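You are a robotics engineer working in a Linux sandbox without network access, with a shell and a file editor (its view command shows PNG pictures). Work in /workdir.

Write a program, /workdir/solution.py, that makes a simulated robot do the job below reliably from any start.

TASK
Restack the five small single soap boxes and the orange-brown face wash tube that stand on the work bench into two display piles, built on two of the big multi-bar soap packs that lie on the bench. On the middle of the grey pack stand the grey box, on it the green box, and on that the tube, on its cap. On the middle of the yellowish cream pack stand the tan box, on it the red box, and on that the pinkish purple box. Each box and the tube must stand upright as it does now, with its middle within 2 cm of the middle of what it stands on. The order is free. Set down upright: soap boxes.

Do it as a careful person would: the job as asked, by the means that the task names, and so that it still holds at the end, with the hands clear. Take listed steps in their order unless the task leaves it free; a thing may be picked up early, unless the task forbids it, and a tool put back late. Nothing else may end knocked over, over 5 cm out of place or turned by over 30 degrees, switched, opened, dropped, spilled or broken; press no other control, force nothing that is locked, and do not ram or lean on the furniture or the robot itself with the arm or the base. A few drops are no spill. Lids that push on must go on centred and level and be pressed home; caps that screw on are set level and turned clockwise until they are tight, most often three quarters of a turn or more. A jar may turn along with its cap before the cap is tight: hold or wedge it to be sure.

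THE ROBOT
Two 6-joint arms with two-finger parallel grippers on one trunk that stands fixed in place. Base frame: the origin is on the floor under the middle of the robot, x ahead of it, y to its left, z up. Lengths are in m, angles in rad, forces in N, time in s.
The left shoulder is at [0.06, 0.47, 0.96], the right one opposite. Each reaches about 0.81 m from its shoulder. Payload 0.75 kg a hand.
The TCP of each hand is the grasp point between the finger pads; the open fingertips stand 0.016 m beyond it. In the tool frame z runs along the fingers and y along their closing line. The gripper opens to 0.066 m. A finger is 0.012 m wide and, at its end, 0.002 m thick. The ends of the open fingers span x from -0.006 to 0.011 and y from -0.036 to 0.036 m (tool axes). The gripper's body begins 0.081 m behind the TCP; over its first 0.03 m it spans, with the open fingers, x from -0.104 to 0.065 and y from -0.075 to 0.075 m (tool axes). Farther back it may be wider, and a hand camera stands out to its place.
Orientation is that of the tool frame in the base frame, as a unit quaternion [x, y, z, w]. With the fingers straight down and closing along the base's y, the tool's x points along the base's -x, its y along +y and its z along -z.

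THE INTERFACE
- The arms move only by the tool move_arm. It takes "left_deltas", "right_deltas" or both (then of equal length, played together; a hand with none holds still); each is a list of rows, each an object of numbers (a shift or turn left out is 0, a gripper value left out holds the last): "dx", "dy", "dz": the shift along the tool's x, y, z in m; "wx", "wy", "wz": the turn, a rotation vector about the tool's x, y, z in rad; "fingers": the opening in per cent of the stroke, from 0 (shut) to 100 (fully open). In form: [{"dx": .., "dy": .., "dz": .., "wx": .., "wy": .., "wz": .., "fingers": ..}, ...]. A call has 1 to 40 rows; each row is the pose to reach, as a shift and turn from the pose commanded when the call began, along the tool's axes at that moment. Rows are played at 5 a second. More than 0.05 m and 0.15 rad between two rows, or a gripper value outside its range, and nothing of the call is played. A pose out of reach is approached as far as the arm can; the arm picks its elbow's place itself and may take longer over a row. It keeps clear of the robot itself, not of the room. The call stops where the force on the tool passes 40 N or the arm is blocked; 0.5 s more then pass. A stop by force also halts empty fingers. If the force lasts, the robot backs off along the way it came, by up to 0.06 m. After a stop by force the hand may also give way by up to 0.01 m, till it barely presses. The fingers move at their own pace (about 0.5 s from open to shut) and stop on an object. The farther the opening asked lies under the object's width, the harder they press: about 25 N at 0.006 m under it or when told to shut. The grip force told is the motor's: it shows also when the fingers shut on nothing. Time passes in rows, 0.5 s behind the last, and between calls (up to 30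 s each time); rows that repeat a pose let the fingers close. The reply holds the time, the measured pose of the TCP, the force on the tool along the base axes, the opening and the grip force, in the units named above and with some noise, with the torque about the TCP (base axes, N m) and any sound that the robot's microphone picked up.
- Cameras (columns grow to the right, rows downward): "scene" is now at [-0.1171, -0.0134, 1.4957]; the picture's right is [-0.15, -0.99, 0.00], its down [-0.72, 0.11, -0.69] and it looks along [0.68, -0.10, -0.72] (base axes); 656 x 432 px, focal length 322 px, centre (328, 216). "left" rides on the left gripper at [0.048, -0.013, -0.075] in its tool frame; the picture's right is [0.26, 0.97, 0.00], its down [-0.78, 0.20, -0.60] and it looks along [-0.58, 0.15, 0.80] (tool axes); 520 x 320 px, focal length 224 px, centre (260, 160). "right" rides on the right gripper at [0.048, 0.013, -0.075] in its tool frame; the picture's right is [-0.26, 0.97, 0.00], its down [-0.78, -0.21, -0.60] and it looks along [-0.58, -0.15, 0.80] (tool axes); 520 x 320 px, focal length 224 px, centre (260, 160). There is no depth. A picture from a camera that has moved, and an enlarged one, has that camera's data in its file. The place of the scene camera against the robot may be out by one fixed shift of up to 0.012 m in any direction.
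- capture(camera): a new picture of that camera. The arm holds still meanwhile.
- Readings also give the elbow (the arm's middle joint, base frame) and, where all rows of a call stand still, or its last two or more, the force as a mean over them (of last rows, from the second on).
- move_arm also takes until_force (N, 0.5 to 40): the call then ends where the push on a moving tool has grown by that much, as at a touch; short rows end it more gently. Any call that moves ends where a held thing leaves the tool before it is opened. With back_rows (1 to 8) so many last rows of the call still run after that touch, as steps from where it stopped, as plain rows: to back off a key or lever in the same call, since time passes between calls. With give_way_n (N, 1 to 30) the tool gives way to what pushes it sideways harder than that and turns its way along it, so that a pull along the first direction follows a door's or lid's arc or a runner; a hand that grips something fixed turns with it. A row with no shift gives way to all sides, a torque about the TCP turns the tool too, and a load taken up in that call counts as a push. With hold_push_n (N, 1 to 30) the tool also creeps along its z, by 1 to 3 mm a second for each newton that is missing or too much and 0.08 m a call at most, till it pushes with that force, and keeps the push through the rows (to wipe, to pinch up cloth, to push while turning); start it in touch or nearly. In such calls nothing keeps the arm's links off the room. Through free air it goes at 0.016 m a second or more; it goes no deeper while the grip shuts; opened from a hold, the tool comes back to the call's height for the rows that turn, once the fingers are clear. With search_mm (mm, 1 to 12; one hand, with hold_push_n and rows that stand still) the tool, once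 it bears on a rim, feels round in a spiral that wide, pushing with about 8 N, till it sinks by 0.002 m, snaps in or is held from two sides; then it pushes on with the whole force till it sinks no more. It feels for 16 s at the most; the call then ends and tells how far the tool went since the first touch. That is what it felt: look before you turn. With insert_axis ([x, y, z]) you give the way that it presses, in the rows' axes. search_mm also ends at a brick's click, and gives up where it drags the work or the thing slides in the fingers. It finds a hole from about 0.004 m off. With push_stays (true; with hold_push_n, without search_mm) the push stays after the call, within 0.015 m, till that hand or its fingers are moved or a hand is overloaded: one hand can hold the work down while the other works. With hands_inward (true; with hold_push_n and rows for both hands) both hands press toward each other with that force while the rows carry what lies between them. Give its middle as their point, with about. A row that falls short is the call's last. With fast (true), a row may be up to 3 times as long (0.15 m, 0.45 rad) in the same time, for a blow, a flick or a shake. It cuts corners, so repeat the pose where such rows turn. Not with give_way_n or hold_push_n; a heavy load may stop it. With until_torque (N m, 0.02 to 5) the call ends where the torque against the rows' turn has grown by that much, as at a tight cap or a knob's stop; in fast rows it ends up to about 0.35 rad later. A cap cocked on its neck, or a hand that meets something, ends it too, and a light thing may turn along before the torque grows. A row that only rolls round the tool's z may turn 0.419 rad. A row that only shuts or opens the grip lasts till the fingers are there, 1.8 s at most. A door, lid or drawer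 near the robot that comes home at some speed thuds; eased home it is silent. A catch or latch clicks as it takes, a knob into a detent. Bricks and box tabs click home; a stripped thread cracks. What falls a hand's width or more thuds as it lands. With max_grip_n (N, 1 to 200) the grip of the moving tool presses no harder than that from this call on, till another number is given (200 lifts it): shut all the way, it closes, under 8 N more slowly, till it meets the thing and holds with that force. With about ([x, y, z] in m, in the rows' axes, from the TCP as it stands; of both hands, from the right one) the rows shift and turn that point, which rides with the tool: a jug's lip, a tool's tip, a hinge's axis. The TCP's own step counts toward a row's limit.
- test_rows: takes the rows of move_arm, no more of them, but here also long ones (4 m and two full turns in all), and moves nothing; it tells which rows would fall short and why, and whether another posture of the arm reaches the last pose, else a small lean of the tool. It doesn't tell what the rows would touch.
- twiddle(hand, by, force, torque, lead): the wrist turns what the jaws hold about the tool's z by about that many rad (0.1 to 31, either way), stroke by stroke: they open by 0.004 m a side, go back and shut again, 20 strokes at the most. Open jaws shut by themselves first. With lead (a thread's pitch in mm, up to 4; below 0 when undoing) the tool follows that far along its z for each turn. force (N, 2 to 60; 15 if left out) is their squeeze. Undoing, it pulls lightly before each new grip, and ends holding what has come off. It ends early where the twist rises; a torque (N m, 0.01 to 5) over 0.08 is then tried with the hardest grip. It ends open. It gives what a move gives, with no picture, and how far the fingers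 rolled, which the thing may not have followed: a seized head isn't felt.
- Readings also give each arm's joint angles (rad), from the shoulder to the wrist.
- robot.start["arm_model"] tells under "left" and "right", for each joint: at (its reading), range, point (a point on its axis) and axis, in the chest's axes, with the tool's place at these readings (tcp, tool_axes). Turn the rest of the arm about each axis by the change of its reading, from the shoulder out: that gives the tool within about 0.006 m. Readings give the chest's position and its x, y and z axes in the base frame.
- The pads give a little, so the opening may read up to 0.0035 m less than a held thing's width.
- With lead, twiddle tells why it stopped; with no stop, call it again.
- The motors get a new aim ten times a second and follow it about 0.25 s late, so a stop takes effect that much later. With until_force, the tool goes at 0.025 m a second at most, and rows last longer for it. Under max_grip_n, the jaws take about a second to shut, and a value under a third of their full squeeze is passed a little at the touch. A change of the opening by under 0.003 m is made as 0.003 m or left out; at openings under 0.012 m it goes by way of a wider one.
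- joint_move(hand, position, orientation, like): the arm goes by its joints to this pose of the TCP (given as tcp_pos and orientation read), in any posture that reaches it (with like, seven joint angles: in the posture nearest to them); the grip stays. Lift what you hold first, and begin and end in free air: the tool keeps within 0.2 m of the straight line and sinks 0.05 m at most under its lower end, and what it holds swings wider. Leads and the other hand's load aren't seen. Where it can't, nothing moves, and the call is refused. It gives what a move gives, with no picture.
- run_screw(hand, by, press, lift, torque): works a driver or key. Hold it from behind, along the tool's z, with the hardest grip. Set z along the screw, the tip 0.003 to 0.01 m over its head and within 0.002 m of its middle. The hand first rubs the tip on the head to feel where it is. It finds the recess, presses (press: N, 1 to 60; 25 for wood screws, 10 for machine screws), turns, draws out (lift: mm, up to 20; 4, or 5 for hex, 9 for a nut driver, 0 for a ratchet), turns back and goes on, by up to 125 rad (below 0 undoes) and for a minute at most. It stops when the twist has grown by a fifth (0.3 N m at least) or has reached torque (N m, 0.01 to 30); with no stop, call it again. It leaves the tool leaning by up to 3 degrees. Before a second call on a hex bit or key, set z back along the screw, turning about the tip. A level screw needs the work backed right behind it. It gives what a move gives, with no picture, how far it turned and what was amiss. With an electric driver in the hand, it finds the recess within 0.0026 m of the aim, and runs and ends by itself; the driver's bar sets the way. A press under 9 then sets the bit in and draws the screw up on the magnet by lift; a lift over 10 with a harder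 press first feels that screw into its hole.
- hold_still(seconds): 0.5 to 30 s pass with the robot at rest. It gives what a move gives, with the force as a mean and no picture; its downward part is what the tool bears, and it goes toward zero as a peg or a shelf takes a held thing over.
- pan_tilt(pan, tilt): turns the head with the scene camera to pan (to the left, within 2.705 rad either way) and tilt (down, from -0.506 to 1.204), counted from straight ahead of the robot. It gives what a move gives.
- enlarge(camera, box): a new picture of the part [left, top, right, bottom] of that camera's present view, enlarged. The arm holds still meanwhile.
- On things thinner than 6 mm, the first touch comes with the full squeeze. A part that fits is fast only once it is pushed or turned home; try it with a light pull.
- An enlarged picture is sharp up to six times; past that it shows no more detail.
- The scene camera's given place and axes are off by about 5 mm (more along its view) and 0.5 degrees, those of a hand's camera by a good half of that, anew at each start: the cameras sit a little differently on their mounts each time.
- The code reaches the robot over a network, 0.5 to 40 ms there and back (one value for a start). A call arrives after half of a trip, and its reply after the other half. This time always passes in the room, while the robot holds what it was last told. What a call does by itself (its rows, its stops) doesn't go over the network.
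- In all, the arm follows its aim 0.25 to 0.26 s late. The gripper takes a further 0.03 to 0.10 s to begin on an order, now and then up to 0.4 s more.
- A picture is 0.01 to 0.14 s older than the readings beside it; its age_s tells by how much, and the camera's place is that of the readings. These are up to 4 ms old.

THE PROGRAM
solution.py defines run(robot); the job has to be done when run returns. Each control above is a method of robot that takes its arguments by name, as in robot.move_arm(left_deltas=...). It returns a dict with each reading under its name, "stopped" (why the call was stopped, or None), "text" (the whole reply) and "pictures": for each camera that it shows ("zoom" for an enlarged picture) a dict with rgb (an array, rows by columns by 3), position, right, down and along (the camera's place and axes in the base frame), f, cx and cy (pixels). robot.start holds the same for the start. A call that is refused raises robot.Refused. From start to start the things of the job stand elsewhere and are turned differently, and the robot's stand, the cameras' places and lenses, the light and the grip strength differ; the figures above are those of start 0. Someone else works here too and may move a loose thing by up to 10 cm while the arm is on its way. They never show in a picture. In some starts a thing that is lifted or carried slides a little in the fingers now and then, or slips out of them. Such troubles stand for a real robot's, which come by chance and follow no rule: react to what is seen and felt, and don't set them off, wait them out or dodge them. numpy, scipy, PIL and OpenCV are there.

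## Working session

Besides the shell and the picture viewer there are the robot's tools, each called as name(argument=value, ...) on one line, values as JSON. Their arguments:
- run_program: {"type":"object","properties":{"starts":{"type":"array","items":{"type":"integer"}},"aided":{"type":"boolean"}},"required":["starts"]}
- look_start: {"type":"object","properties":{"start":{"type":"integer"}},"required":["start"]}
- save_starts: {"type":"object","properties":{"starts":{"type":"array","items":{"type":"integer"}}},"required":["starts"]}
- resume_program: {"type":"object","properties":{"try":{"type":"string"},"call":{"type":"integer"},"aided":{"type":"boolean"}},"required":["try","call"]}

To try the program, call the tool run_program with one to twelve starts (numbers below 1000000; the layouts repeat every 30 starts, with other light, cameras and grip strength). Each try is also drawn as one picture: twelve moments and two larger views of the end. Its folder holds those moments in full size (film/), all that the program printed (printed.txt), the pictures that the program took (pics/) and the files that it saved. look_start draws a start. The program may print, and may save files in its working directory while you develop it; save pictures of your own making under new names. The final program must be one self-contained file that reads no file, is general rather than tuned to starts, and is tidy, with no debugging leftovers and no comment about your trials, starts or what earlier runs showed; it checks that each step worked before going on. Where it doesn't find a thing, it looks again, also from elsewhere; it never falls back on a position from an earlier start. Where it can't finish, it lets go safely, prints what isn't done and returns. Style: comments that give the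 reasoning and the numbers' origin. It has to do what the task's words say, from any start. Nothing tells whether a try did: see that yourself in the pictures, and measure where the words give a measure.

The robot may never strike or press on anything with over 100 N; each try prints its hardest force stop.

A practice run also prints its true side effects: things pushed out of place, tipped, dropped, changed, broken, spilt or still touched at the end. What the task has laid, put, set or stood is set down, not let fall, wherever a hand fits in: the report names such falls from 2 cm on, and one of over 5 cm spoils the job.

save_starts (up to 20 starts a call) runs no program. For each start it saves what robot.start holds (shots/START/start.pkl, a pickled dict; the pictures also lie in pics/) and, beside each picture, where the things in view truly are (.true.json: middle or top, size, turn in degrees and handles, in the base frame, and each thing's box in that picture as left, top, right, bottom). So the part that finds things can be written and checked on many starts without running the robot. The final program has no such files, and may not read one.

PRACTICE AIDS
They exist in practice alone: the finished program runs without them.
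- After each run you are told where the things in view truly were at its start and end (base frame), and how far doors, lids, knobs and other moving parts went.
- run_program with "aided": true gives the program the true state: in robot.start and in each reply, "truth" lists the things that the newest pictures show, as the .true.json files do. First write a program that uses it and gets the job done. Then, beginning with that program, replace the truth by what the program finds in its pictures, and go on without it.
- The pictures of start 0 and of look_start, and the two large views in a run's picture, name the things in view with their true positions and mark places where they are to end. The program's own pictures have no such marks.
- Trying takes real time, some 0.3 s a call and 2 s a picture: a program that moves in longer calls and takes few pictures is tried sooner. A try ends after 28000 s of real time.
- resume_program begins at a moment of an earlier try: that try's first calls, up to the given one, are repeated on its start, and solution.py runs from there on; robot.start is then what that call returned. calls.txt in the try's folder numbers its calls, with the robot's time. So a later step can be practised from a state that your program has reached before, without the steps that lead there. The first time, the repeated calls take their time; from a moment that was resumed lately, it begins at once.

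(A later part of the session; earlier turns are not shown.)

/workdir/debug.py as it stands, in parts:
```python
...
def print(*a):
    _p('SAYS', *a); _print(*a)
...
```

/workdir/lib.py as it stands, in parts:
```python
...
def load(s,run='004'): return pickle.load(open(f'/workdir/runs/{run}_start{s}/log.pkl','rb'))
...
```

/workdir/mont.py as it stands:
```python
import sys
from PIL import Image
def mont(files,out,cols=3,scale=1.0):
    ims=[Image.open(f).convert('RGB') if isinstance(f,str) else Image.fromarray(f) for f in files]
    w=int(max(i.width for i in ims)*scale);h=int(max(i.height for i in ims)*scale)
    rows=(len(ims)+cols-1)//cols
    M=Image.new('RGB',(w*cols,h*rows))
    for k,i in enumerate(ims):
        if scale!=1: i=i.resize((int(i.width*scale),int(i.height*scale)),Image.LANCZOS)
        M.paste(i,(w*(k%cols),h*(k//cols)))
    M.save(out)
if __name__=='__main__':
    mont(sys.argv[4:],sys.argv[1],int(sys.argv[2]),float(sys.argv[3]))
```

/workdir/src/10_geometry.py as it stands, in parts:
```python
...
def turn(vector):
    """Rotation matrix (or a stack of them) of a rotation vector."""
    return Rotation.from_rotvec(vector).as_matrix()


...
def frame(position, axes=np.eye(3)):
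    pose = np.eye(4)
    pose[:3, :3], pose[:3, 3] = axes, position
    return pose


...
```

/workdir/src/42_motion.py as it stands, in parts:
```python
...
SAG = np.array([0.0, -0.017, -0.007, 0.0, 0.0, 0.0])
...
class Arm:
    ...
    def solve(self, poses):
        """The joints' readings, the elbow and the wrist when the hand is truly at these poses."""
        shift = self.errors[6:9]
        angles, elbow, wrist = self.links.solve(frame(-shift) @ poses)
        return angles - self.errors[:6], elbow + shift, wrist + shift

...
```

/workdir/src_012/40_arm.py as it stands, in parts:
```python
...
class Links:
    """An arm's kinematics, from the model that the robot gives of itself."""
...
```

run_program(starts=[31,35,36,39], aided=true)

```text
start 31: the program ran to its end; ended at 804 s after 761 calls; force stops 0; side effects: none; picture: runs/013_start31/film.png
truly, at the start (base frame, m): menthol soap box middle [0.385, 0.236, 0.882], turned 90.0 degrees; dusty rose soap pack middle [0.476, 0.096, 0.879], turned 117.0 degrees; shea soap box middle [0.388, -0.039, 0.882], turned 90.0 degrees; dusty lemon soap pack middle [0.5, -0.134, 0.878], turned 3.0 degrees; aloe soap box middle [0.528, 0.317, 0.882], turned 90.0 degrees; tulsi soap box middle [0.4, -0.205, 0.882], turned 90.0 degrees; honey soap box middle [0.4, -0.32, 0.882], turned 90.0 degrees; clay face wash tube middle [0.528, 0.401, 0.935], turned -170.0 degrees; dusty aqua soap pack middle [0.67, 0.1, 0.878], turned 90.0 degrees
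truly, at the end (base frame, m): menthol soap box middle [0.467, 0.089, 0.941], turned -64.0 degrees; dusty rose soap pack middle [0.476, 0.096, 0.879], turned 117.0 degrees; shea soap box middle [0.501, -0.132, 0.938], turned -110.0 degrees; dusty lemon soap pack middle [0.5, -0.134, 0.878], turned 3.0 degrees; aloe soap box middle [0.469, 0.093, 1.005], turned -80.0 degrees; tulsi soap box middle [0.501, -0.131, 1.002], turned 48.0 degrees; honey soap box middle [0.502, -0.132, 1.066], turned 48.0 degrees; clay face wash tube middle [0.5, 0.32, 0.935], turned 45.0 degrees
truly, parts that move: stamp's sprung foot slides from 0 (shut) to 12 (open) mm: -0 at the start, -0 to -0 on the way, -0 at the end; spray bottle trigger turns from 0 (shut) to 20 (open) degrees: -0 at the start, -0 to -0 on the way, -0 at the end; label printer lid turns from 0 (shut) to 105 (open) degrees: -0 at the start, -0 to -0 on the way, -0 at the end; print key slides from 0 (shut) to 2 (open) mm: -0 at the start, -0 to -0 on the way, -0 at the end; top pedestal drawer slides from 0 (shut) to 455 (open) mm: 0 at the start, 0 to 0 on the way, 0 at the end; kitchen scale tare button slides from 0 (shut) to 2 (open) mm: -0 at the start, -0 to -0 on the way, -0 at the end; scan key slides from 0 (shut) to 2 (open) mm: -0 at the start, -0 to -0 on the way, -0 at the end
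Trouble: the left hand is held back.
Trouble: the left hand is held back.
Trouble: the left hand is held back.
Trouble: the left hand is held back.
Trouble: the left hand is held back.
Trouble: the left hand finds no free way.
Trouble: the left hand finds no free way.
Trouble: the left hand finds no free way.
Not done: the tube is not seen to stand on the green box.

start 35: the program ran to its end; ended at 543 s after 476 calls; force stops 1, the hardest at 45 N; side effects: ice box tipped; clay tube tipped; picture: runs/013_start35/film.png
truly, at the start (base frame, m): menthol soap box middle [0.384, 0.073, 0.882], turned 90.0 degrees; dusty rose soap pack middle [0.497, -0.039, 0.879], turned 122.0 degrees; shea soap box middle [0.308, -0.195, 0.882], turned 90.0 degrees; dusty lemon soap pack middle [0.5, -0.17, 0.878], turned 90.0 degrees; aloe soap box middle [0.354, 0.197, 0.882], turned 90.0 degrees; tulsi soap box middle [0.515, -0.344, 0.882], turned 90.0 degrees; honey soap box middle [0.385, -0.48, 0.882], turned 90.0 degrees; clay face wash tube middle [0.444, 0.366, 0.935], turned -105.0 degrees
truly, at the end (base frame, m): menthol soap box middle [0.433, 0.35, 0.868], turned 37.0 degrees; dusty rose soap pack middle [0.497, -0.039, 0.879], turned 122.0 degrees; shea soap box middle [0.502, -0.168, 0.938], turned 60.0 degrees; dusty lemon soap pack middle [0.5, -0.17, 0.878], turned 90.0 degrees; aloe soap box middle [0.354, 0.197, 0.882], turned 90.0 degrees; tulsi soap box middle [0.505, -0.169, 1.002], turned 60.0 degrees; honey soap box middle [0.508, -0.17, 1.066], turned -128.0 degrees; clay face wash tube middle [0.414, 0.46, 0.866], turned 157.0 degrees
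truly, parts that move: stamp's sprung foot slides from 0 (shut) to 12 (open) mm: -0 at the start, -0 to -0 on the way, -0 at the end; label printer lid turns from 0 (shut) to 105 (open) degrees: -0 at the start, -0 to -0 on the way, -0 at the end; scan key slides from 0 (shut) to 2 (open) mm: -0 at the start, -0 to -0 on the way, -0 at the end; print key slides from 0 (shut) to 2 (open) mm: -0 at the start, -0 to -0 on the way, -0 at the end; kitchen scale tare button slides from 0 (shut) to 2 (open) mm: -0 at the start, -0 to -0 on the way, -0 at the end; spray bottle trigger turns from 0 (shut) to 20 (open) degrees: -0 at the start, -0 to -0 on the way, -0 at the end; top pedestal drawer slides from 0 (shut) to 455 (open) mm: 0 at the start, 0 to 0 on the way, 0 at the end
Trouble: neither camera shows the grey box in its place.
Trouble: the left hand is held back.
Trouble: the left arm was stopped: stopped in row 5 (left hand): the force on the tool passed its limit at 45 N (the readings are from after the stop); the commanded pose is now the measured one.
Trouble: the left hand is held back.
Trouble: the left hand finds no free way.
Trouble: the left hand finds no free way.
Trouble: the left hand finds no free way.
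Trouble: the left hand finds no free way.
Trouble: the left hand finds no free way.
Trouble: the left hand finds no free way.
Not done: the grey box is not seen to stand on the grey pack.
Not done: the green box is not seen to stand on the grey box.
Not done: the tube is not seen to stand on the green box.

start 36: the program ran to its end; ended at 205 s after 197 calls; force stops 5, the hardest at 46 N; side effects: clay tube tipped; clay tube was dropped, not set down; picture: runs/013_start36/film.png
truly, at the start (base frame, m): menthol soap box middle [0.346, 0.163, 0.882], turned 90.0 degrees; dusty rose soap pack middle [0.54, 0.15, 0.879], turned 142.0 degrees; shea soap box middle [0.354, -0.096, 0.882], turned 90.0 degrees; dusty lemon soap pack middle [0.465, -0.083, 0.878], turned -35.0 degrees; aloe soap box middle [0.43, 0.189, 0.882], turned 90.0 degrees; tulsi soap box middle [0.365, -0.331, 0.882], turned 90.0 degrees; honey soap box middle [0.457, -0.426, 0.882], turned 90.0 degrees; clay face wash tube middle [0.513, 0.37, 0.935], turned -134.0 degrees
truly, at the end (base frame, m): menthol soap box middle [0.509, 0.48, 0.882], turned 53.0 degrees; dusty rose soap pack middle [0.54, 0.15, 0.879], turned 142.0 degrees; shea soap box middle [0.354, -0.096, 0.882], turned 90.0 degrees; dusty lemon soap pack middle [0.465, -0.083, 0.878], turned -35.0 degrees; aloe soap box middle [0.43, 0.189, 0.882], turned 90.0 degrees; tulsi soap box middle [0.365, -0.331, 0.882], turned 90.0 degrees; honey soap box middle [0.457, -0.426, 0.882], turned 90.0 degrees; clay face wash tube middle [0.358, 0.441, 0.866], turned 34.0 degrees
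truly, parts that move: stamp's sprung foot slides from 0 (shut) to 12 (open) mm: -0 at the start, -0 to -0 on the way, -0 at the end; scan key slides from 0 (shut) to 2 (open) mm: -0 at the start, -0 to -0 on the way, -0 at the end; print key slides from 0 (shut) to 2 (open) mm: -0 at the start, -0 to -0 on the way, -0 at the end; spray bottle trigger turns from 0 (shut) to 20 (open) degrees: -0 at the start, -0 to -0 on the way, -0 at the end
Trouble: it found no way there; nothing moved.
Trouble: it found no way there; nothing moved.
Trouble: it found no way there; nothing moved.
Trouble: the hand's camera does not show the grey box in its place.
Trouble: it found no way there; nothing moved.
Trouble: the left hand finds no free way.
Trouble: it found no way there; nothing moved.
Not done: the grey box is not seen to stand on the grey pack.
Not done: the green box is not seen to stand on the grey box.
Not done: the tube is not seen to stand on the green box.
Not done: the tan box is not seen to stand on the cream pack.
Not done: the red box is not seen to stand on the tan box.
Not done: the purple box is not seen to stand on the red box.

start 39: the program ran to its end; ended at 649 s after 575 calls; force stops 0; side effects: none; picture: runs/013_start39/film.png
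truly, at the start (base frame, m): menthol soap box middle [0.463, 0.02, 0.882], turned 90.0 degrees; dusty rose soap pack middle [0.444, 0.153, 0.879], turned 7.0 degrees; shea soap box middle [0.394, -0.071, 0.882], turned 90.0 degrees; dusty lemon soap pack middle [0.502, -0.137, 0.878], turned 165.0 degrees; aloe soap box middle [0.342, 0.218, 0.882], turned 90.0 degrees; tulsi soap box middle [0.361, -0.282, 0.882], turned 90.0 degrees; honey soap box middle [0.507, -0.362, 0.882], turned 90.0 degrees; clay face wash tube middle [0.445, 0.452, 0.935], turned 172.0 degrees; shelf care card middle [0.62, -0.27, 0.85], turned -90.0 degrees; sticky herbal soap pack middle [0.68, -0.08, 0.878], turned 90.0 degrees
truly, at the end (base frame, m): menthol soap box middle [0.444, 0.151, 0.941], turned 29.0 degrees; dusty rose soap pack middle [0.444, 0.153, 0.879], turned 7.0 degrees; shea soap box middle [0.504, -0.135, 0.938], turned 60.0 degrees; dusty lemon soap pack middle [0.502, -0.137, 0.878], turned 165.0 degrees; aloe soap box middle [0.444, 0.15, 1.005], turned 59.0 degrees; tulsi soap box middle [0.505, -0.134, 1.002], turned 60.0 degrees; honey soap box middle [0.506, -0.135, 1.066], turned -135.0 degrees; clay face wash tube middle [0.445, 0.15, 1.122], turned -1.0 degrees
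truly, parts that move: stamp's sprung foot slides from 0 (shut) to 12 (open) mm: -0 at the start, -0 to -0 on the way, -0 at the end; label printer lid turns from 0 (shut) to 105 (open) degrees: -0 at the start, -0 to -0 on the way, -0 at the end; print key slides from 0 (shut) to 2 (open) mm: -0 at the start, -0 to -0 on the way, -0 at the end; top pedestal drawer slides from 0 (shut) to 455 (open) mm: 0 at the start, 0 to 0 on the way, 0 at the end; scan key slides from 0 (shut) to 2 (open) mm: -0 at the start, -0 to -0 on the way, -0 at the end; kitchen scale tare button slides from 0 (shut) to 2 (open) mm: -0 at the start, -0 to -0 on the way, -0 at the end; spray bottle trigger turns from 0 (shut) to 20 (open) degrees: -0 at the start, -0 to -0 on the way, -0 at the end
Both piles stand.
```

```bash
cd /workdir && cat > tt.sh <<'E'
#!/bin/bash
# tt.sh RUN [from] [to] : short trace
awk -v a=${2:-0} -v b=${3:-99999} '$1>=a && $1<=b' /workdir/runs/$1/trace.txt | grep -v "TROUBLE in \(follow\|pick\|put\|check_load\)" | sed 's/ dq .*//; s/(the readings.*//; s/stopped in row//' | cut -c1-${W:-150} | if [ -z "$2" ]; then grep -v "  load\|  watch\|  sight\|letgo\|END\|survey\|a0 err"; else cat; fi
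E
chmod +x tt.sh; for s in 31 35 36; do echo == $s; ./tt.sh 013_start$s; done
```

```text
== 31
 52  63.1 PICK left tube lean 68 head 10 [ 0.  0. 25.] 0.06
 73  93.2 DROPPED tube
 76 100.7 !! truth: tube moved [0.468, 0.478, 0.992] -> [0.52, 0.486, 0.866] yaw 121.0->103.0 tilt 95
 92 100.7   find tube 1.17 err [-2.2 -1.9  0.2] tilt 95/97.2 [0.52, 0.486, 0.866] 95
 95 114.3 PICK left grey box lean 15 head -90 [0. 0. 0.] 0.066
113 137.5 DROPPED grey box
117 148.9 !! truth: grey box moved [0.404, 0.276, 0.938] -> [0.408, 0.276, 0.882] yaw 0.0->3.0 tilt 0
129 148.9   find grey box 1.07 err [ 0.5  0.  -0.3] tilt 0/0.0 [0.408, 0.276, 0.882] 0
134 159.7 PICK right tan box lean 15 head 90 [0. 0. 0.] 0.066
157 190.9 DROPPED tan box
160 197.6 !! truth: tan box moved [0.403, -0.483, 0.934] -> [0.398, -0.517, 0.882] yaw 120.0->122.0 tilt 0
172 197.6   find tan box 1.12 err [ 1.8 -0.1 -0.3] tilt 0/0.0 [0.398, -0.517, 0.882] 0
185 206.9 plan grey box -> grey box 1.8 48
189 211.1 PICK left grey box lean 15 head 3 [0. 0. 0.] 0.066
215 238.2 PUT [463.7  96.  940.5]
247 266.1 plan tan box -> tan box 1.7 48
250 271.2 PICK right tan box lean 23 head -58 [ 0.  0. 12.] 0.066
267 291.7 PUT [ 494.4 -130.8  937.5]
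295 317.0 plan green box -> green box 0.8 48
298 322.9 PICK left green box lean 38 head -90 [0. 0. 0.] 0.066
319 345.7 PUT [ 464.6   95.4 1004.5]
329 354.8 SAYS Trouble: the left hand is held back.
344 365.9 PUT [430.  280.  881.7]
378 397.7 plan green box -> green box 0.9 48
380 402.3   still green box b0.64 a1 err [ 0.8  0.9 -0.3] tilt 0/0.0
381 402.3 PICK left green box lean 30 head 31 [0. 0. 0.] 0.066
401 424.4 PUT [ 464.6   95.4 1004.5]
434 453.0 plan red box -> red box 4.5 48
440 457.9 PICK right red box lean 23 head 90 [ 0.  0. 12.] 0.066
460 476.4 PUT [ 495.7 -130.  1001.5]
491 503.5 plan purple box -> purple box 0.8 48
494 508.8 PICK right purple box lean 38 head 90 [0. 0. 0.] 0.066
512 527.6 PUT [ 496.7 -128.7 1065.5]
542 552.8 plan tube -> tube 33.7 48
545 557.0 PICK left tube lean 15 head 15 [  0.   6. -12.] 0.066
570 587.3 PUT [ 469.3   99.3 1121.5]
586 605.9 SAYS Trouble: the left hand is held back.
599 610.0 !! truth: green box moved [0.472, 0.097, 1.005] -> [0.467, 0.093, 1.006] yaw -77.0->-78.0 tilt 3
601 612.9 !! truth: green box moved [0.467, 0.093, 1.006] -> [0.472, 0.096, 1.005] yaw -78.0->-78.0 tilt 0
606 615.6 PUT [ 467.8   99.2 1121.5]
617 629.6 SAYS Trouble: the left hand is held back.
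618 629.6 !! truth: green box moved [0.472, 0.096, 1.005] -> [0.469, 0.095, 1.005] yaw -78.0->-79.0 tilt 1
637 659.8 PUT [430.  400.  866.2]
665 686.6 plan tube -> tube 12.1 48
668 691.2 PICK left tube lean 15 head -61 [  0.   6. -12.] 0.066
693 719.6 PUT [ 464.6   97.5 1121.5]
701 730.2 SAYS Trouble: the left hand is held back.
716 740.0 PUT [490. 320. 935.]
742 763.3 plan tube -> tube 1.0 48
745 764.2 PICK left tube lean 75 head 36 [  0.   0. -15.] 0.066
748 767.3   MISS tube [0.0 0.0 0.0|0.0 0.0 0.0] tubee0.00/0
761 804.3 SAYS Trouble: the left hand is held back.
761 804.3 SAYS Trouble: the left hand finds no free way.
761 804.3 SAYS Trouble: the left hand finds no free way.
761 804.3 SAYS Trouble: the left hand finds no free way.
761 804.3 SAYS Not done: the tube is not seen to stand on the green box.
761 804.3 real 961 s, cpu 117 s, pictures 433, mem 592
== 35
 49  62.0 PICK left tube lean 68 head 75 [0. 0. 5.] 0.066
 71  95.5 DROPPED tube
 74 102.0 !! truth: tube moved [0.419, 0.366, 0.988] -> [0.418, 0.443, 0.866] yaw 120.0->175.0 tilt 95
 88 102.0   find tube 1.13 err [ 7.5 -0.4  0.2] tilt 95/97.2 [0.418, 0.443, 0.866] 95
 93 113.7 PICK left grey box lean 15 head -90 [0. 0. 0.] 0.066
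115 139.6 DROPPED grey box
118 146.6 !! truth: grey box moved [0.482, 0.247, 0.94] -> [0.477, 0.256, 0.882] yaw 31.0->35.0 tilt 0
130 146.6   find grey box 1.10 err [ 3.9 -0.3 -0.3] tilt 0/0.0 [0.477, 0.256, 0.882] 0
133 156.5 PICK right tan box lean 15 head 90 [0. 0. 0.] 0.066
153 179.6 DROPPED tan box
156 188.5 !! truth: tan box moved [0.368, -0.313, 0.938] -> [0.37, -0.318, 0.882] yaw 121.0->119.0 tilt 0
170 188.5   find tan box 1.16 err [-2.5 -0.  -0.3] tilt 0/0.0 [0.37, -0.318, 0.882] 0
183 198.8 plan grey box -> grey box 5.9 156
183 198.8 plan tan box -> tan box 1.5 48
187 211.2 PICK right tan box lean 15 head 119 [0. 0. 0.] 0.066
206 229.9 PUT [ 504.2 -177.8  937.5]
237 257.4 plan grey box -> grey box 6.0 168
237 257.4 plan red box -> red box 3.2 48
241 268.4 PICK left grey box lean 15 head 34 [0. 0. 0.] 0.066
251 281.0   MISS grey box [0.0 0.0 0.0|0.0 0.0 0.0] greyx0.13/40
252 281.0   still grey box b0.08 a36 err [ 40.  -54.2  -0.3] tilt 0/0.0
252 281.0 SAYS Trouble: neither camera shows the grey box in its place.
262 287.4   still grey box b0.05 a57 err [ 40.  -54.2  -0.3] tilt 0/0.0
267 287.4   find grey box 1.05 err [ 4.7  0.4 -0.3] tilt 0/0.0 [0.441, 0.31, 0.882] 0
268 292.5 plan grey box -> grey box 7.1 168
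268 292.5 plan red box -> red box 3.2 48
273 304.9 PICK left grey box lean 15 head -153 [0. 0. 0.] 0.066
289 321.3 SAYS Trouble: the left hand is held back.
303 333.3 plan grey box -> grey box 9.4 168
303 333.3 plan red box -> red box 3.2 48
306 344.9 PICK right red box lean 30 head 89 [0. 0. 0.] 0.055
324 361.1 PUT [ 506.5 -177.7 1001.5]
356 388.4 plan grey box -> grey box 6.4 168
356 388.4 plan purple box -> purple box 4.6 48
361 398.6 PICK left grey box lean 15 head 27 [0. 0. 0.] 0.066
368 407.5 !! stopped  5 (left hand): the force on the tool passed its limit at 45 N 
369 408.6 SAYS Trouble: the left arm was stopped:  5 (left hand): the force on the tool passed its limit at 45 N 
371 412.7 !! truth: tube moved [0.417, 0.444, 0.866] -> [0.414, 0.46, 0.866] yaw 175.0->157.0 tilt 95
375 412.7   still tube b0.36 a109 err [ 11.3 -16.2   0.2] tilt 95/97.2
378 412.7   still grey box b-0.01 a55 err [ 12.4 -39.4  13.7] tilt 90/0.0
385 412.7   find tube 1.18 err [ 6.1 -0.7  0.2] tilt 95/97.2 [0.414, 0.46, 0.866] 95
394 412.7   find grey box 1.08 err [4.  0.7 0.2] tilt 90/90.0 [0.433, 0.35, 0.868] 90
395 422.7 plan grey box -> grey box 18.8 168
395 422.7 plan purple box -> purple box 4.6 48
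398 436.0 PICK right purple box lean 45 head -90 [ 0.  0. 12.] 0.055
417 456.2 PUT [ 509.6 -177.9 1065.5]
451 479.7 plan grey box -> grey box 18.6 168
455 488.2   MISS grey box [0.0 0.0 0.0|0.0 0.0 0.0] greyx0.00/0 tubee0.72/2
459 490.4 PICK left grey box lean 15 head -144 [-18.  -8.   0.] 0.066
476 543.0 SAYS Trouble: the left hand is held back.
476 543.0 SAYS Trouble: the left hand finds no free way.
476 543.0 SAYS Trouble: the left hand finds no free way.
476 543.0 SAYS Trouble: the left hand finds no free way.
476 543.0 SAYS Trouble: the left hand finds no free way.
476 543.0 SAYS Trouble: the left hand finds no free way.
476 543.0 SAYS Trouble: the left hand finds no free way.
476 543.0 SAYS Not done: the grey box is not seen to stand on the grey pack.
476 543.0 SAYS Not done: the green box is not seen to stand on the grey box.
476 543.0 SAYS Not done: the tube is not seen to stand on the green box.
476 543.0 real 694 s, cpu 136 s, pictures 296, mem 589
== 36
 21  24.4   still green box b0.55 a4 err [-1.1 -0.1 -0.3] tilt 0/0.0
 47  64.5   still tube b0.91 a3 err [-2.1  0.9 -0. ] tilt 0/0.0
 48  64.5 PICK left tube lean 68 head 47 [0. 0. 5.] 0.066
 50  68.0   still tube b0.80 a3 err [-2.1  0.9 -0. ] tilt 0/0.0
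 69  96.5 DROPPED tube
 70  98.2 drop trouble the left hand finds no free way
 72 103.4 !! truth: tube moved [0.422, 0.357, 0.988] -> [0.358, 0.441, 0.866] yaw 119.0->34.0 tilt 95
 85 103.4   find tube 0.94 err [-6.7 -2.4  0.2] tilt 95/97.2 [0.358, 0.441, 0.866] 95
 89 117.0 PICK left grey box lean 15 head -90 [0. 0. 0.] 0.055
110 144.8 DROPPED grey box
113 151.4 !! truth: grey box moved [0.513, 0.476, 0.937] -> [0.509, 0.48, 0.882] yaw 60.0->53.0 tilt 0
124 151.4   find grey box 1.18 err [-3.3  0.8 -0.3] tilt 0/0.0 [0.509, 0.48, 0.882] 0
128 156.1   MISS tan box [0.0 0.0 0.0|0.0 0.0 0.0] tan x0.00/0 tubee0.73/109
128 156.1 PICK left tan box lean 38 head -90 [18.  0.  0.] 0.066
129 161.7 !! stopped  21 (left hand): the force on the tool passed its limit at 40 N 
129 161.7 SAYS Trouble: it found no way there; nothing moved.
130 162.9 !! stopped  3 (left hand): the force on the tool passed its limit at 46 N 
130 162.9 SAYS Trouble: it found no way there; nothing moved.
131 164.2 !! stopped  3 (left hand): the force on the tool passed its limit at 42 N 
131 164.2 SAYS Trouble: it found no way there; nothing moved.
145 173.6 plan grey box -> grey box 1.7 48
150 177.3   MISS grey box [0.0 0.0 0.0|0.0 0.0 0.0] greyx0.00/0
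155 182.6   MISS grey box [0.0 0.0 0.0|0.0 0.0 0.0] greyx0.00/0
160 189.2   MISS grey box [0.0 0.0 0.0|0.0 0.0 0.0] greyx0.00/0
160 189.2 SAYS Trouble: the hand's camera does not show the grey box in its place.
176 198.2 !! stopped  4 (left hand): the force on the tool passed its limit at 40 N 
176 198.2 SAYS Trouble: it found no way there; nothing moved.
189 200.2 SAYS Trouble: the left hand finds no free way.
190 203.1 !! stopped  4 (left hand): the force on the tool passed its limit at 40 N 
190 203.1 SAYS Trouble: it found no way there; nothing moved.
192 204.7 SAYS Not done: the grey box is not seen to stand on the grey pack.
192 204.7 SAYS Not done: the green box is not seen to stand on the grey box.
192 204.7 SAYS Not done: the tube is not seen to stand on the green box.
192 204.7 SAYS Not done: the tan box is not seen to stand on the cream pack.
192 204.7 SAYS Not done: the red box is not seen to stand on the tan box.
192 204.7 SAYS Not done: the purple box is not seen to stand on the red box.
192 204.7 real 276 s, cpu 46 s, pictures 124, mem 584
```

```bash
cd /workdir && export OMP_NUM_THREADS=1 OPENBLAS_NUM_THREADS=1 && cat > mv.py <<'E'
# mv.py RUN side from to : the moves with joints and forces
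from lib import *
import sys
np.set_printoptions(suppress=True,precision=2,linewidth=220)
run,side,a,b=sys.argv[1],sys.argv[2],int(sys.argv[3]),int(sys.argv[4])
L,st=pickle.load(open(f'runs/{run}/log.pkl','rb'));K=Links(st['arm_model'][side],np.array(st['chest position']))
for n in range(a,b+1):
    k,kw,d=L[n-1]
    if k in('move_arm','joint_move') and (side+'_deltas' in kw or kw.get('hand')==side):
        P=frame(d[side+'_tcp_pos'],Rotation.from_quat(d[side+'_orientation']).as_matrix());q=np.delete(d[side+'_joint angles'],2)
        print(n,k[:4],len(kw.get(side+'_deltas',[])),'t',d['t'],np.round(P[:3,3]*1e3).astype(int),'q',q,'' if np.abs(K.solve(P)[0]-q).max()<.06 else 'IK %s'%K.solve(P)[0],'F',np.round(d[side+'_ft_force']).astype(int),'w%.0f'%(1e3*d[side+'_grip_width']),(d['stopped'] or '')[:20],[l for l in d.get('notes',[])])
print(K.low,K.high)
E
W=200 ./tt.sh 013_start31 185 345; python mv.py 013_start31 left 300 330
```

```text
185 206.9 plan grey box -> grey box 1.8 48
189 211.1   sight grey box [-0.2 0.4 0.6|0.4 0.2 0.1] greyx1.15/38 greex0.95/78 tubee0.68/24
189 211.1 PICK left grey box lean 15 head 3 [0. 0. 0.] 0.066
193 214.7   sight grey box [0.4 -0.1 0.3|-0.0 -0.0 -0.0] greyx1.12/37
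198 219.8   sight grey box [0.2 0.2 -0.2|0.0 0.0 0.0] greyx1.09/55
204 225.6   sight grey box [-0.0 0.3 -0.2|0.0 0.0 0.0] greyx1.06/45
208 229.3   load [-0.0 0.4 -0.0|0.1 0.1 0.1] b1.02 a49 w36.4 err [ 0.5  0.4 -0.3] tilt 0/0.1
210 231.3   load [-0.1 -0.1 -0.1|-0.0 -0.1 -0.1] b0.92 a49 w36.4 err [ 1.5  0.2 -0.2] tilt 1/1.0
212 234.9   load [0.3 -0.0 0.2|0.0 0.2 0.1] b1.02 a49 w36.4 err [ 1.8  1.2 -0.5] tilt 2/2.2
214 238.2   load [-0.4 -0.4 -0.2|-0.0 -0.1 0.0] b0.96 a49 w36.4 err [ 2.7  1.9 -0.3] tilt 0/0.7
215 238.2 PUT [463.7  96.  940.5]
216 238.2   watch [-0.5 -0.8 -0.2|-0.1 0.0 -0.1] b0.67 a36 err [ 2.1  1.  -0.6] tilt 0/0.8 [469.1  91.6 989.4]
220 243.2   load [0.1 0.2 0.0|0.0 -0.1 -0.0] b0.92 a49 w36.4 err [ 2.8  0.9 -0.7] tilt 0/0.0
221 243.2   watch [-0.1 -0.4 0.3|-0.0 -0.1 -0.2] b0.56 a32 err [ 2.7  0.6 -0.4] tilt 0/0.1 [462.7  95.1 961.6]
226 247.9   load [-0.2 0.4 -0.1|0.0 -0.0 -0.1] b0.94 a50 w36.4 err [ 2.4  0.8 -0.3] tilt 0/0.1
228 247.9   watch [-0.7 -0.3 0.2|-0.1 0.0 -0.1] b0.55 a30 err [ 1.7  0.6 -0.2] tilt 0/0.2 [462.7  96.2 946.8]
231 252.0   letgo [0.6 -0.4 0.3|-0.6 -0.6 0.3]
247 266.1 plan tan box -> tan box 1.7 48
250 271.2   sight tan box [-0.6 -0.1 -0.1|0.0 0.0 -0.0] tan x1.20/57
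250 271.2 PICK right tan box lean 23 head -58 [ 0.  0. 12.] 0.066
253 274.4   sight tan box [-0.0 0.0 -0.2|-0.0 0.0 0.0] tan x1.21/42
255 276.1   sight tan box [0.0 -0.0 -0.1|-0.0 0.0 0.0] tan x1.14/42
257 277.9   sight tan box [-0.2 0.1 0.0|-0.0 0.0 0.0] tan x1.12/44
259 279.2   load [-0.3 1.1 0.4|0.1 -0.0 -0.1] b1.08 a43 w36.4 err [ 1.9  0.1 -0.5] tilt 0/0.1
261 281.2   load [0.1 -0.3 0.1|0.0 0.0 0.0] b1.03 a43 w36.4 err [ 1.7  0.1 -0.2] tilt 0/0.5
263 288.3   load [0.1 0.4 -0.3|0.0 -0.2 0.0] b0.96 a43 w36.4 err [ 1.5  0.5 -0.7] tilt 1/0.5
265 291.7   load [-0.1 -0.1 0.1|0.0 0.0 0.0] b1.00 a43 w36.4 err [ 1.6  0.7 -0.9] tilt 0/0.1
267 291.7 PUT [ 494.4 -130.8  937.5]
268 291.7   watch [-0.1 -0.2 0.2|-0.0 0.0 0.0] b1.10 a14 err [ 1.5  0.5 -0.7] tilt 0/0.1 [ 494.5 -130.9  991.3]
271 295.6   load [0.1 0.6 0.2|-0.0 0.2 -0.0] b1.02 a43 w36.4 err [ 1.3  0.2 -0.2] tilt 0/0.0
272 295.6   watch [0.0 -0.1 0.2|0.0 -0.0 0.0] b1.04 a13 err [ 1.4  0.1 -0. ] tilt 0/0.0 [ 494.3 -130.3  957. ]
274 297.6   load [-0.1 -0.3 0.1|0.0 -0.0 -0.0] b1.03 a43 w36.4 err [1.  0.3 0.1] tilt 0/0.0
276 297.6   watch [-0.2 -0.0 0.0|-0.0 0.0 0.0] b1.03 a13 err [0.8 0.3 0.1] tilt 0/0.1 [ 493.8 -131.1  945.1]
279 301.9   letgo [0.9 1.1 0.1|0.4 -0.3 0.2]
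295 317.0 plan green box -> green box 0.8 48
298 322.9   sight green box [1.7 -1.2 -0.2|-0.2 -0.1 0.2] greex1.13/50 greyk0.16/31 greyx0.63/104
298 322.9 PICK left green box lean 38 head -90 [0. 0. 0.] 0.066
301 327.4   sight green box [0.1 0.1 0.6|-0.0 -0.0 0.0] greex1.13/57
305 331.6   sight green box [-0.1 0.4 0.2|0.0 -0.0 0.0] greex1.22/36
309 335.4   sight green box [-0.2 0.4 0.2|0.0 -0.0 0.0] greex1.12/22
311 336.7   load [0.2 -0.4 -0.2|0.1 -0.4 0.1] b1.18 a22 w36.4 err [ 0.8 -0.1 -0.2] tilt 0/0.5
313 338.6   load [0.3 0.1 0.4|0.0 0.1 -0.0] b1.19 a22 w36.4 err [ 0.6  0.7 -0.6] tilt 1/0.9
315 342.6   load [0.1 0.1 -0.1|-0.0 -0.2 0.0] b1.16 a22 w36.4 err [1.7 0.8 0.7] tilt 5/4.6
317 345.7   load [0.1 -0.0 -0.0|0.0 0.1 -0.0] b1.19 a22 w36.4 err [ 2.1 -0.1  1.4] tilt 5/4.3
319 345.7 PUT [ 464.6   95.4 1004.5]
320 345.7   watch [-0.5 -0.2 -0.6|0.1 0.0 -0.1] b1.25 a51 err [ 1.6 -0.2 -0.2] tilt 5/4.4 [ 463.6  100.4 1034.8]
323 349.1   load [0.2 -0.0 -0.1|0.0 -0.0 -0.0] b1.14 a22 w36.4 err [ 2.3 -0.8  0.6] tilt 0/0.5
324 349.1   watch [-1.3 -0.2 -0.3|-0.0 0.1 -0.0] b1.09 a52 err [ 1.  -1.   0.3] tilt 0/0.5 [ 464.    96.6 1024.3]
329 354.8 SAYS Trouble: the left hand is held back.
330 354.8   load [-0.3 0.0 -0.2|-0.0 0.1 0.0] b1.18 a22 w36.4 err [ 0.8 -1.  -0.1] tilt 1/0.8
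342 363.0   load [-0.7 -0.1 0.5|-0.0 0.3 0.0] b1.18 a22 w36.4 err [ 0.7 -0.6 -0.6] tilt 10/10.6
344 365.9   load [0.2 -0.1 0.1|-0.0 -0.3 0.0] b1.20 a22 w36.4 err [-0.1 -0.4  0.3] tilt 0/0.5
344 365.9 PUT [430.  280.  881.7]
345 365.9   watch [0.1 -0.0 0.4|-0.0 -0.0 0.0] b1.05 a56 err [ 0.  -0.4  0.7] tilt 0/0.4 [425.  297.2 943.7]
302 move 6 t 329.5 [534 352 916] q [-0.03  0.5   1.51  0.78  1.24 -1.9 ] IK [ 0.03  0.51  1.5  -0.77  1.24  1.9 ] F [-1  1  4] w66  []
303 move 3 t 330.6 [530 342 916] q [-0.01  0.5   1.5   0.77  1.25 -1.9 ] IK [ 0.01  0.5   1.5  -0.77  1.25  1.9 ] F [-6  0 -7] w66  []
304 move 2 t 331.6 [534 346 921] q [-0.02  0.5   1.49  0.77  1.25 -1.89] IK [ 0.02  0.5   1.49 -0.77  1.26  1.89] F [ 0  0 -5] w66  []
306 move 5 t 333.3 [533 332 886] q [ 0.02  0.54  1.55  0.79  1.14 -1.92] IK [-0.02  0.54  1.55 -0.79  1.14  1.91] F [7 1 4] w66  []
307 move 3 t 334.4 [532 320 888] q [ 0.04  0.55  1.54  0.81  1.15 -1.92] IK [-0.04  0.55  1.54 -0.8   1.15  1.92] F [-17   0   1] w66  []
308 move 2 t 335.4 [533 322 890] q [ 0.04  0.55  1.52  0.8   1.16 -1.92] IK [-0.04  0.55  1.53 -0.8   1.16  1.91] F [-14  -1   1] w66  []
310 move 2 t 336.7 [534 323 889] q [ 0.03  0.55  1.52  0.8   1.16 -1.92] IK [-0.03  0.55  1.52 -0.8   1.16  1.92] F [-14   0   2] w36  []
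312 move 6 t 338.6 [534 314 919] q [ 0.05  0.52  1.47  0.78  1.23 -1.85] IK [-0.05  0.52  1.47 -0.78  1.23  1.85] F [ -3  -1 -10] w36  []
314 move 16 t 342.6 [ 489  162 1034] q [ 0.41  0.38  1.28  0.63  1.24 -1.15] IK [-0.41  0.38  1.28 -0.63  1.24  1.15] F [-2  2 -9] w36  []
316 move 12 t 345.7 [ 468  104 1038] q [ 0.61  0.32  1.32  0.39  1.01 -0.63] IK [-0.61  0.32  1.32 -0.39  1.01  0.63] F [ 4 -2 -6] w36  []
321 move 5 t 348.2 [ 474  105 1028] q [ 0.61  0.29  1.43  0.4   0.86 -0.65] IK [-0.62  0.29  1.43 -0.4   0.86  0.65] F [ 19 -12   2] w36  []
322 move 2 t 349.1 [ 471  101 1028] q [ 0.61  0.3   1.43  0.45  0.86 -0.69] IK [-0.61  0.3   1.43 -0.45  0.86  0.69] F [-5  1  1] w36  []
325 move 4 t 351.0 [ 473  104 1012] q [ 0.61  0.3   1.46  0.44  0.83 -0.69] IK [-0.61  0.31  1.46 -0.44  0.83  0.69] F [ 3 -2  5] w36  []
326 move 2 t 351.9 [ 472  103 1011] q [ 0.61  0.31  1.45  0.44  0.84 -0.7 ] IK [-0.61  0.31  1.45 -0.44  0.84  0.7 ] F [-16  11  -7] w36  []
327 move 2 t 352.9 [ 472   97 1018] q [ 0.62  0.31  1.44  0.44  0.84 -0.7 ] IK [-0.62  0.31  1.44 -0.44  0.84  0.7 ] F [ 0  0 -9] w36  []
328 move 2 t 353.9 [ 473   98 1019] q [ 0.62  0.31  1.44  0.44  0.83 -0.69] IK [-0.62  0.31  1.44 -0.44  0.83  0.69] F [ 18 -13   1] w36  []
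329 move 2 t 354.8 [ 473  105 1013] q [ 0.6   0.31  1.46  0.46  0.83 -0.7 ] IK [-0.6   0.31  1.46 -0.46  0.84  0.7 ] F [ 2 -1  4] w36  []
[-3.05 -1.82  0.03 -3.05 -1.83 -3.05] [3.05 1.22 3.11 3.05 2.2  3.05]
```

```bash
cd /workdir && export OMP_NUM_THREADS=1 OPENBLAS_NUM_THREADS=1 && cat > mv.py <<'E'
# mv.py RUN side from to : the moves with joints and forces
from lib import *
import sys
np.set_printoptions(suppress=True,precision=2,linewidth=220)
def moves(run,side):
    L,st=pickle.load(open(f'runs/{run}/log.pkl','rb'));K=Links(st['arm_model'][side],np.array(st['chest position']));aim=None;out=[]
    for n,(k,kw,d) in enumerate(L,1):
        if k in('move_arm','joint_move') and (side+'_deltas' in kw or kw.get('hand')==side):
            P=frame(d[side+'_tcp_pos'],Rotation.from_quat(d[side+'_orientation']).as_matrix());q=np.delete(d[side+'_joint angles'],2)*[-1,1,1,-1,1,-1]
            if k=='joint_move': aim=frame(kw['position'],Rotation.from_quat(kw['orientation']).as_matrix())
            else:
                r=kw[side+'_deltas'][-1];aim=aim@frame([r['dx'],r['dy'],r['dz']],turn([r['wx'],r['wy'],r['wz']]))
            if d['stopped']: aim=P
            out.append((n,len(kw.get(side+'_deltas',[])),d,P,q,K.solve(P)[0],K.solve(aim)[0]))
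    return out
if __name__=='__main__':
  run,side,a,b=sys.argv[1],sys.argv[2],int(sys.argv[3]),int(sys.argv[4]);last=None
  I=lambda v:' '.join('%4d'%x for x in np.round(v))
  for n,rows,d,P,q,qq,qa in moves(run,side):
    if a<=n<=b: print(n,'%2d'%rows,I(P[:3,3]*1e3),'| q',q.round(1),'' if np.abs(qq-q).max()<.06 else 'IK %s'%qq,'| dq',I((qq-last)*1e3),'| lead',I((qa-qq)*1e3),'| F',I(d[side+'_ft_force']),'w%.0f'%(1e3*d[side+'_grip_width']),(d['stopped'] or '')[:20])
    last=qq
E
python mv.py 013_start31 left 300 330
```

```text
302  6  534  352  916 | q [ 0.   0.5  1.5 -0.8  1.2  1.9]  | dq  -81   87    0   -7  -19    9 | lead   33   47   25 -200   36  147 | F   -1    1    4 w66 
303  3  530  342  916 | q [ 0.   0.5  1.5 -0.8  1.2  1.9]  | dq  -22   -2   -1    6    7   -6 | lead   42   13   18 -199   41  147 | F   -6    0   -7 w66 
304  2  534  346  921 | q [ 0.   0.5  1.5 -0.8  1.3  1.9]  | dq    9    1  -17   -1   13   -2 | lead   48    5   28 -202   31  147 | F    0    0   -5 w66 
306  5  533  332  886 | q [-0.   0.5  1.5 -0.8  1.1  1.9]  | dq  -35   37   60  -24 -116   20 | lead   23   42   19 -211   40  154 | F    7    1    4 w66 
307  3  532  320  888 | q [-0.   0.5  1.5 -0.8  1.1  1.9]  | dq  -21    5  -11  -12    9    6 | lead   26   42    2 -207   48  148 | F  -17    0    1 w66 
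308  2  533  322  890 | q [-0.   0.6  1.5 -0.8  1.2  1.9]  | dq    3    1  -11    6    8   -6 | lead   32   41    4 -207   45  146 | F  -14   -1    1 w66 
310  2  534  323  889 | q [-0.   0.6  1.5 -0.8  1.2  1.9]  | dq    2    2   -2   -1    1    3 | lead   30   39    6 -206   45  144 | F  -14    0    2 w36 
312  6  534  314  919 | q [-0.1  0.5  1.5 -0.8  1.2  1.8]  | dq  -16  -29  -57   23   74  -68 | lead   46  -14   24 -207   38  152 | F   -3   -1  -10 w36 
314 16  489  162 1034 | q [-0.4  0.4  1.3 -0.6  1.2  1.2]  | dq -360 -145 -188  146   10 -694 | lead   96 -114   84 -223   -9  155 | F   -2    2   -9 w36 
316 12  468  104 1038 | q [-0.6  0.3  1.3 -0.4  1.   0.6]  | dq -203  -54   44  239 -232 -527 | lead   92 -149   98 -240  -54  163 | F    4   -2   -6 w36 
321  5  474  105 1028 | q [-0.6  0.3  1.4 -0.4  0.9  0.7]  | dq   -2  -30  104  -11 -153   27 | lead   90 -142   91 -277  -45  198 | F   19  -12    2 w36 
322  2  471  101 1028 | q [-0.6  0.3  1.4 -0.4  0.9  0.7]  | dq    3    3    1  -46    2   38 | lead   85  -94   71 -265  -24  188 | F   -5    1    1 w36 
325  4  473  104 1012 | q [-0.6  0.3  1.5 -0.4  0.8  0.7]  | dq    2   10   32    8  -31   -1 | lead   81  -90   75 -274  -34  198 | F    3   -2    5 w36 
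326  2  472  103 1011 | q [-0.6  0.3  1.5 -0.4  0.8  0.7]  | dq   -1    7   -9   -3   12   11 | lead   76  -93   61 -270  -32  197 | F  -16   11   -7 w36 
327  2  472   97 1018 | q [-0.6  0.3  1.4 -0.4  0.8  0.7]  | dq  -10   -1  -15    2   -5   -4 | lead   83 -142   72 -276  -44  201 | F    0    0   -9 w36 
328  2  473   98 1019 | q [-0.6  0.3  1.4 -0.4  0.8  0.7]  | dq    2   -6    7    2   -9   -4 | lead   88 -138   89 -285  -39  204 | F   18  -13    1 w36 
329  2  473  105 1013 | q [-0.6  0.3  1.5 -0.5  0.8  0.7]  | dq   16    1   16  -20    7   11 | lead   76  -88   77 -273  -31  200 | F    2   -1    4 w36 
```

```bash
cd /workdir && export OMP_NUM_THREADS=1 OPENBLAS_NUM_THREADS=1 && cat > t26.py <<'E'
from mv import *
I=lambda v:' '.join('%4d'%x for x in np.round(v))
for f in sorted(glob.glob('runs/01[0-9]*/log.pkl')):
  run=f.split('/')[1]
  for side in('left','right'):
    M=moves(run,side);lead=np.array([m[6]-m[5]-SAG for m in M]);bad=np.flatnonzero((np.abs(lead)>[.015,.045,.03,.025,.025,.025]).any(1))
    if len(bad):
        n,rows,d,P,q,qq,qa=M[bad[0]];print(run,side,len(bad),'of',len(M),'first',n,rows,I(P[:3,3]*1e3),q.round(2),I(lead[bad[0]]*1e3))
print(d.keys())
E
python t26.py; grep -n "" runs/013_start31/calls.txt | sed -n 66,72p | cut -c1-400
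```

```text
010_start5 left 1 of 31 first 334 2  512  -28 1143 [-0.66  0.55  1.   -1.14  0.7   1.09]    2  -46    2  -10   -5    4
010_start6 left 1 of 90 first 124 2  475  -58  950 [-0.73  0.77  1.03 -0.94  0.79  1.26]    2  -45    5   -7   -1   -2
010_start8 left 3 of 88 first 69 2  613   64  952 [-0.55  0.82  0.83 -0.38  0.82  0.62]   -4  -50   23   -3  -19   -5
010_start8 right 3 of 69 first 321 3  618 -125 1081 [-0.41  0.59  0.91 -0.63  0.89  0.71]   -1  -46    9    7   -6   -1
011_start14 right 1 of 83 first 307 20  248 -485 1164 [ 0.06 -0.52  1.7   0.02  1.91  0.03]   16    1    4   -8    4   12
011_start17 left 8 of 99 first 256 2  625   18  962 [-0.82  0.92  0.79  0.94  0.68 -1.02]    0  -48   -3    8   -5   -5
011_start17 right 1 of 63 first 146 6  606 -525  917 [-0.2   0.84  1.    0.93  1.54 -1.83]   -3  -46   11   -7   -4    5
011_start3 right 1 of 73 first 305 3  600  -39 1076 [-0.57  0.59  1.08 -0.9   0.46  0.94]   -3   11   15   19   -8  -25
012_start17 left 1 of 301 first 162 5  602  113  961 [-0.67  0.57  1.34  0.75  0.43 -0.8 ]    3   13  -16  -24    4   25
012_start3 left 1 of 87 first 199 2  600   -7  945 [-0.64  0.83  1.05 -1.14  0.34  1.22]    0    9    5   28    7  -22
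013_start31 left 222 of 249 first 109 13  408  274  956 [-0.28  0.26  1.66 -0.48  1.4   3.05]   84  -37   66 -184  -12 -6109
013_start35 left 60 of 92 first 111 13  484  254  955 [-0.44  0.92  0.54 -0.08  2.19  2.01]  -26  186 -321   80  271    0
013_start36 left 22 of 58 first 109 3  513  477  954 [ 0.03  0.85  0.7  -0.04  2.19  2.09]   -3   21  -99    0   89    6
013_start39 left 115 of 155 first 119 6  443  354 1009 [-0.31  0.59  0.99  0.03  2.18  2.15]   -5   97 -223    7  144   10
dict_keys(['stopped', 't', 'left_tcp_pos', 'left_orientation', 'left_ft_force', 'left_moment', 'left_grip_width', 'left_grip_force', 'left_joint angles', 'left_elbow', 'left hand out of reach, approached as far as the arm can', 'right_tcp_pos', 'right_orientation', 'right_ft_force', 'right_moment', 'right_grip_width', 'right_grip_force', 'right_joint angles', 'right_elbow', "left joints allow a turn about the tool's z of", 'chest position', 'chest axes', 'head pan, tilt', 'truth', 'pictures'])
66:66 82.0 s enlarge
67:67 84.6 s move_arm
68:68 84.6 s enlarge
69:69 88.0 s move_arm
70:70 89.1 s move_arm
71:71 90.6 s hold_still
72:72 91.8 s move_arm
```

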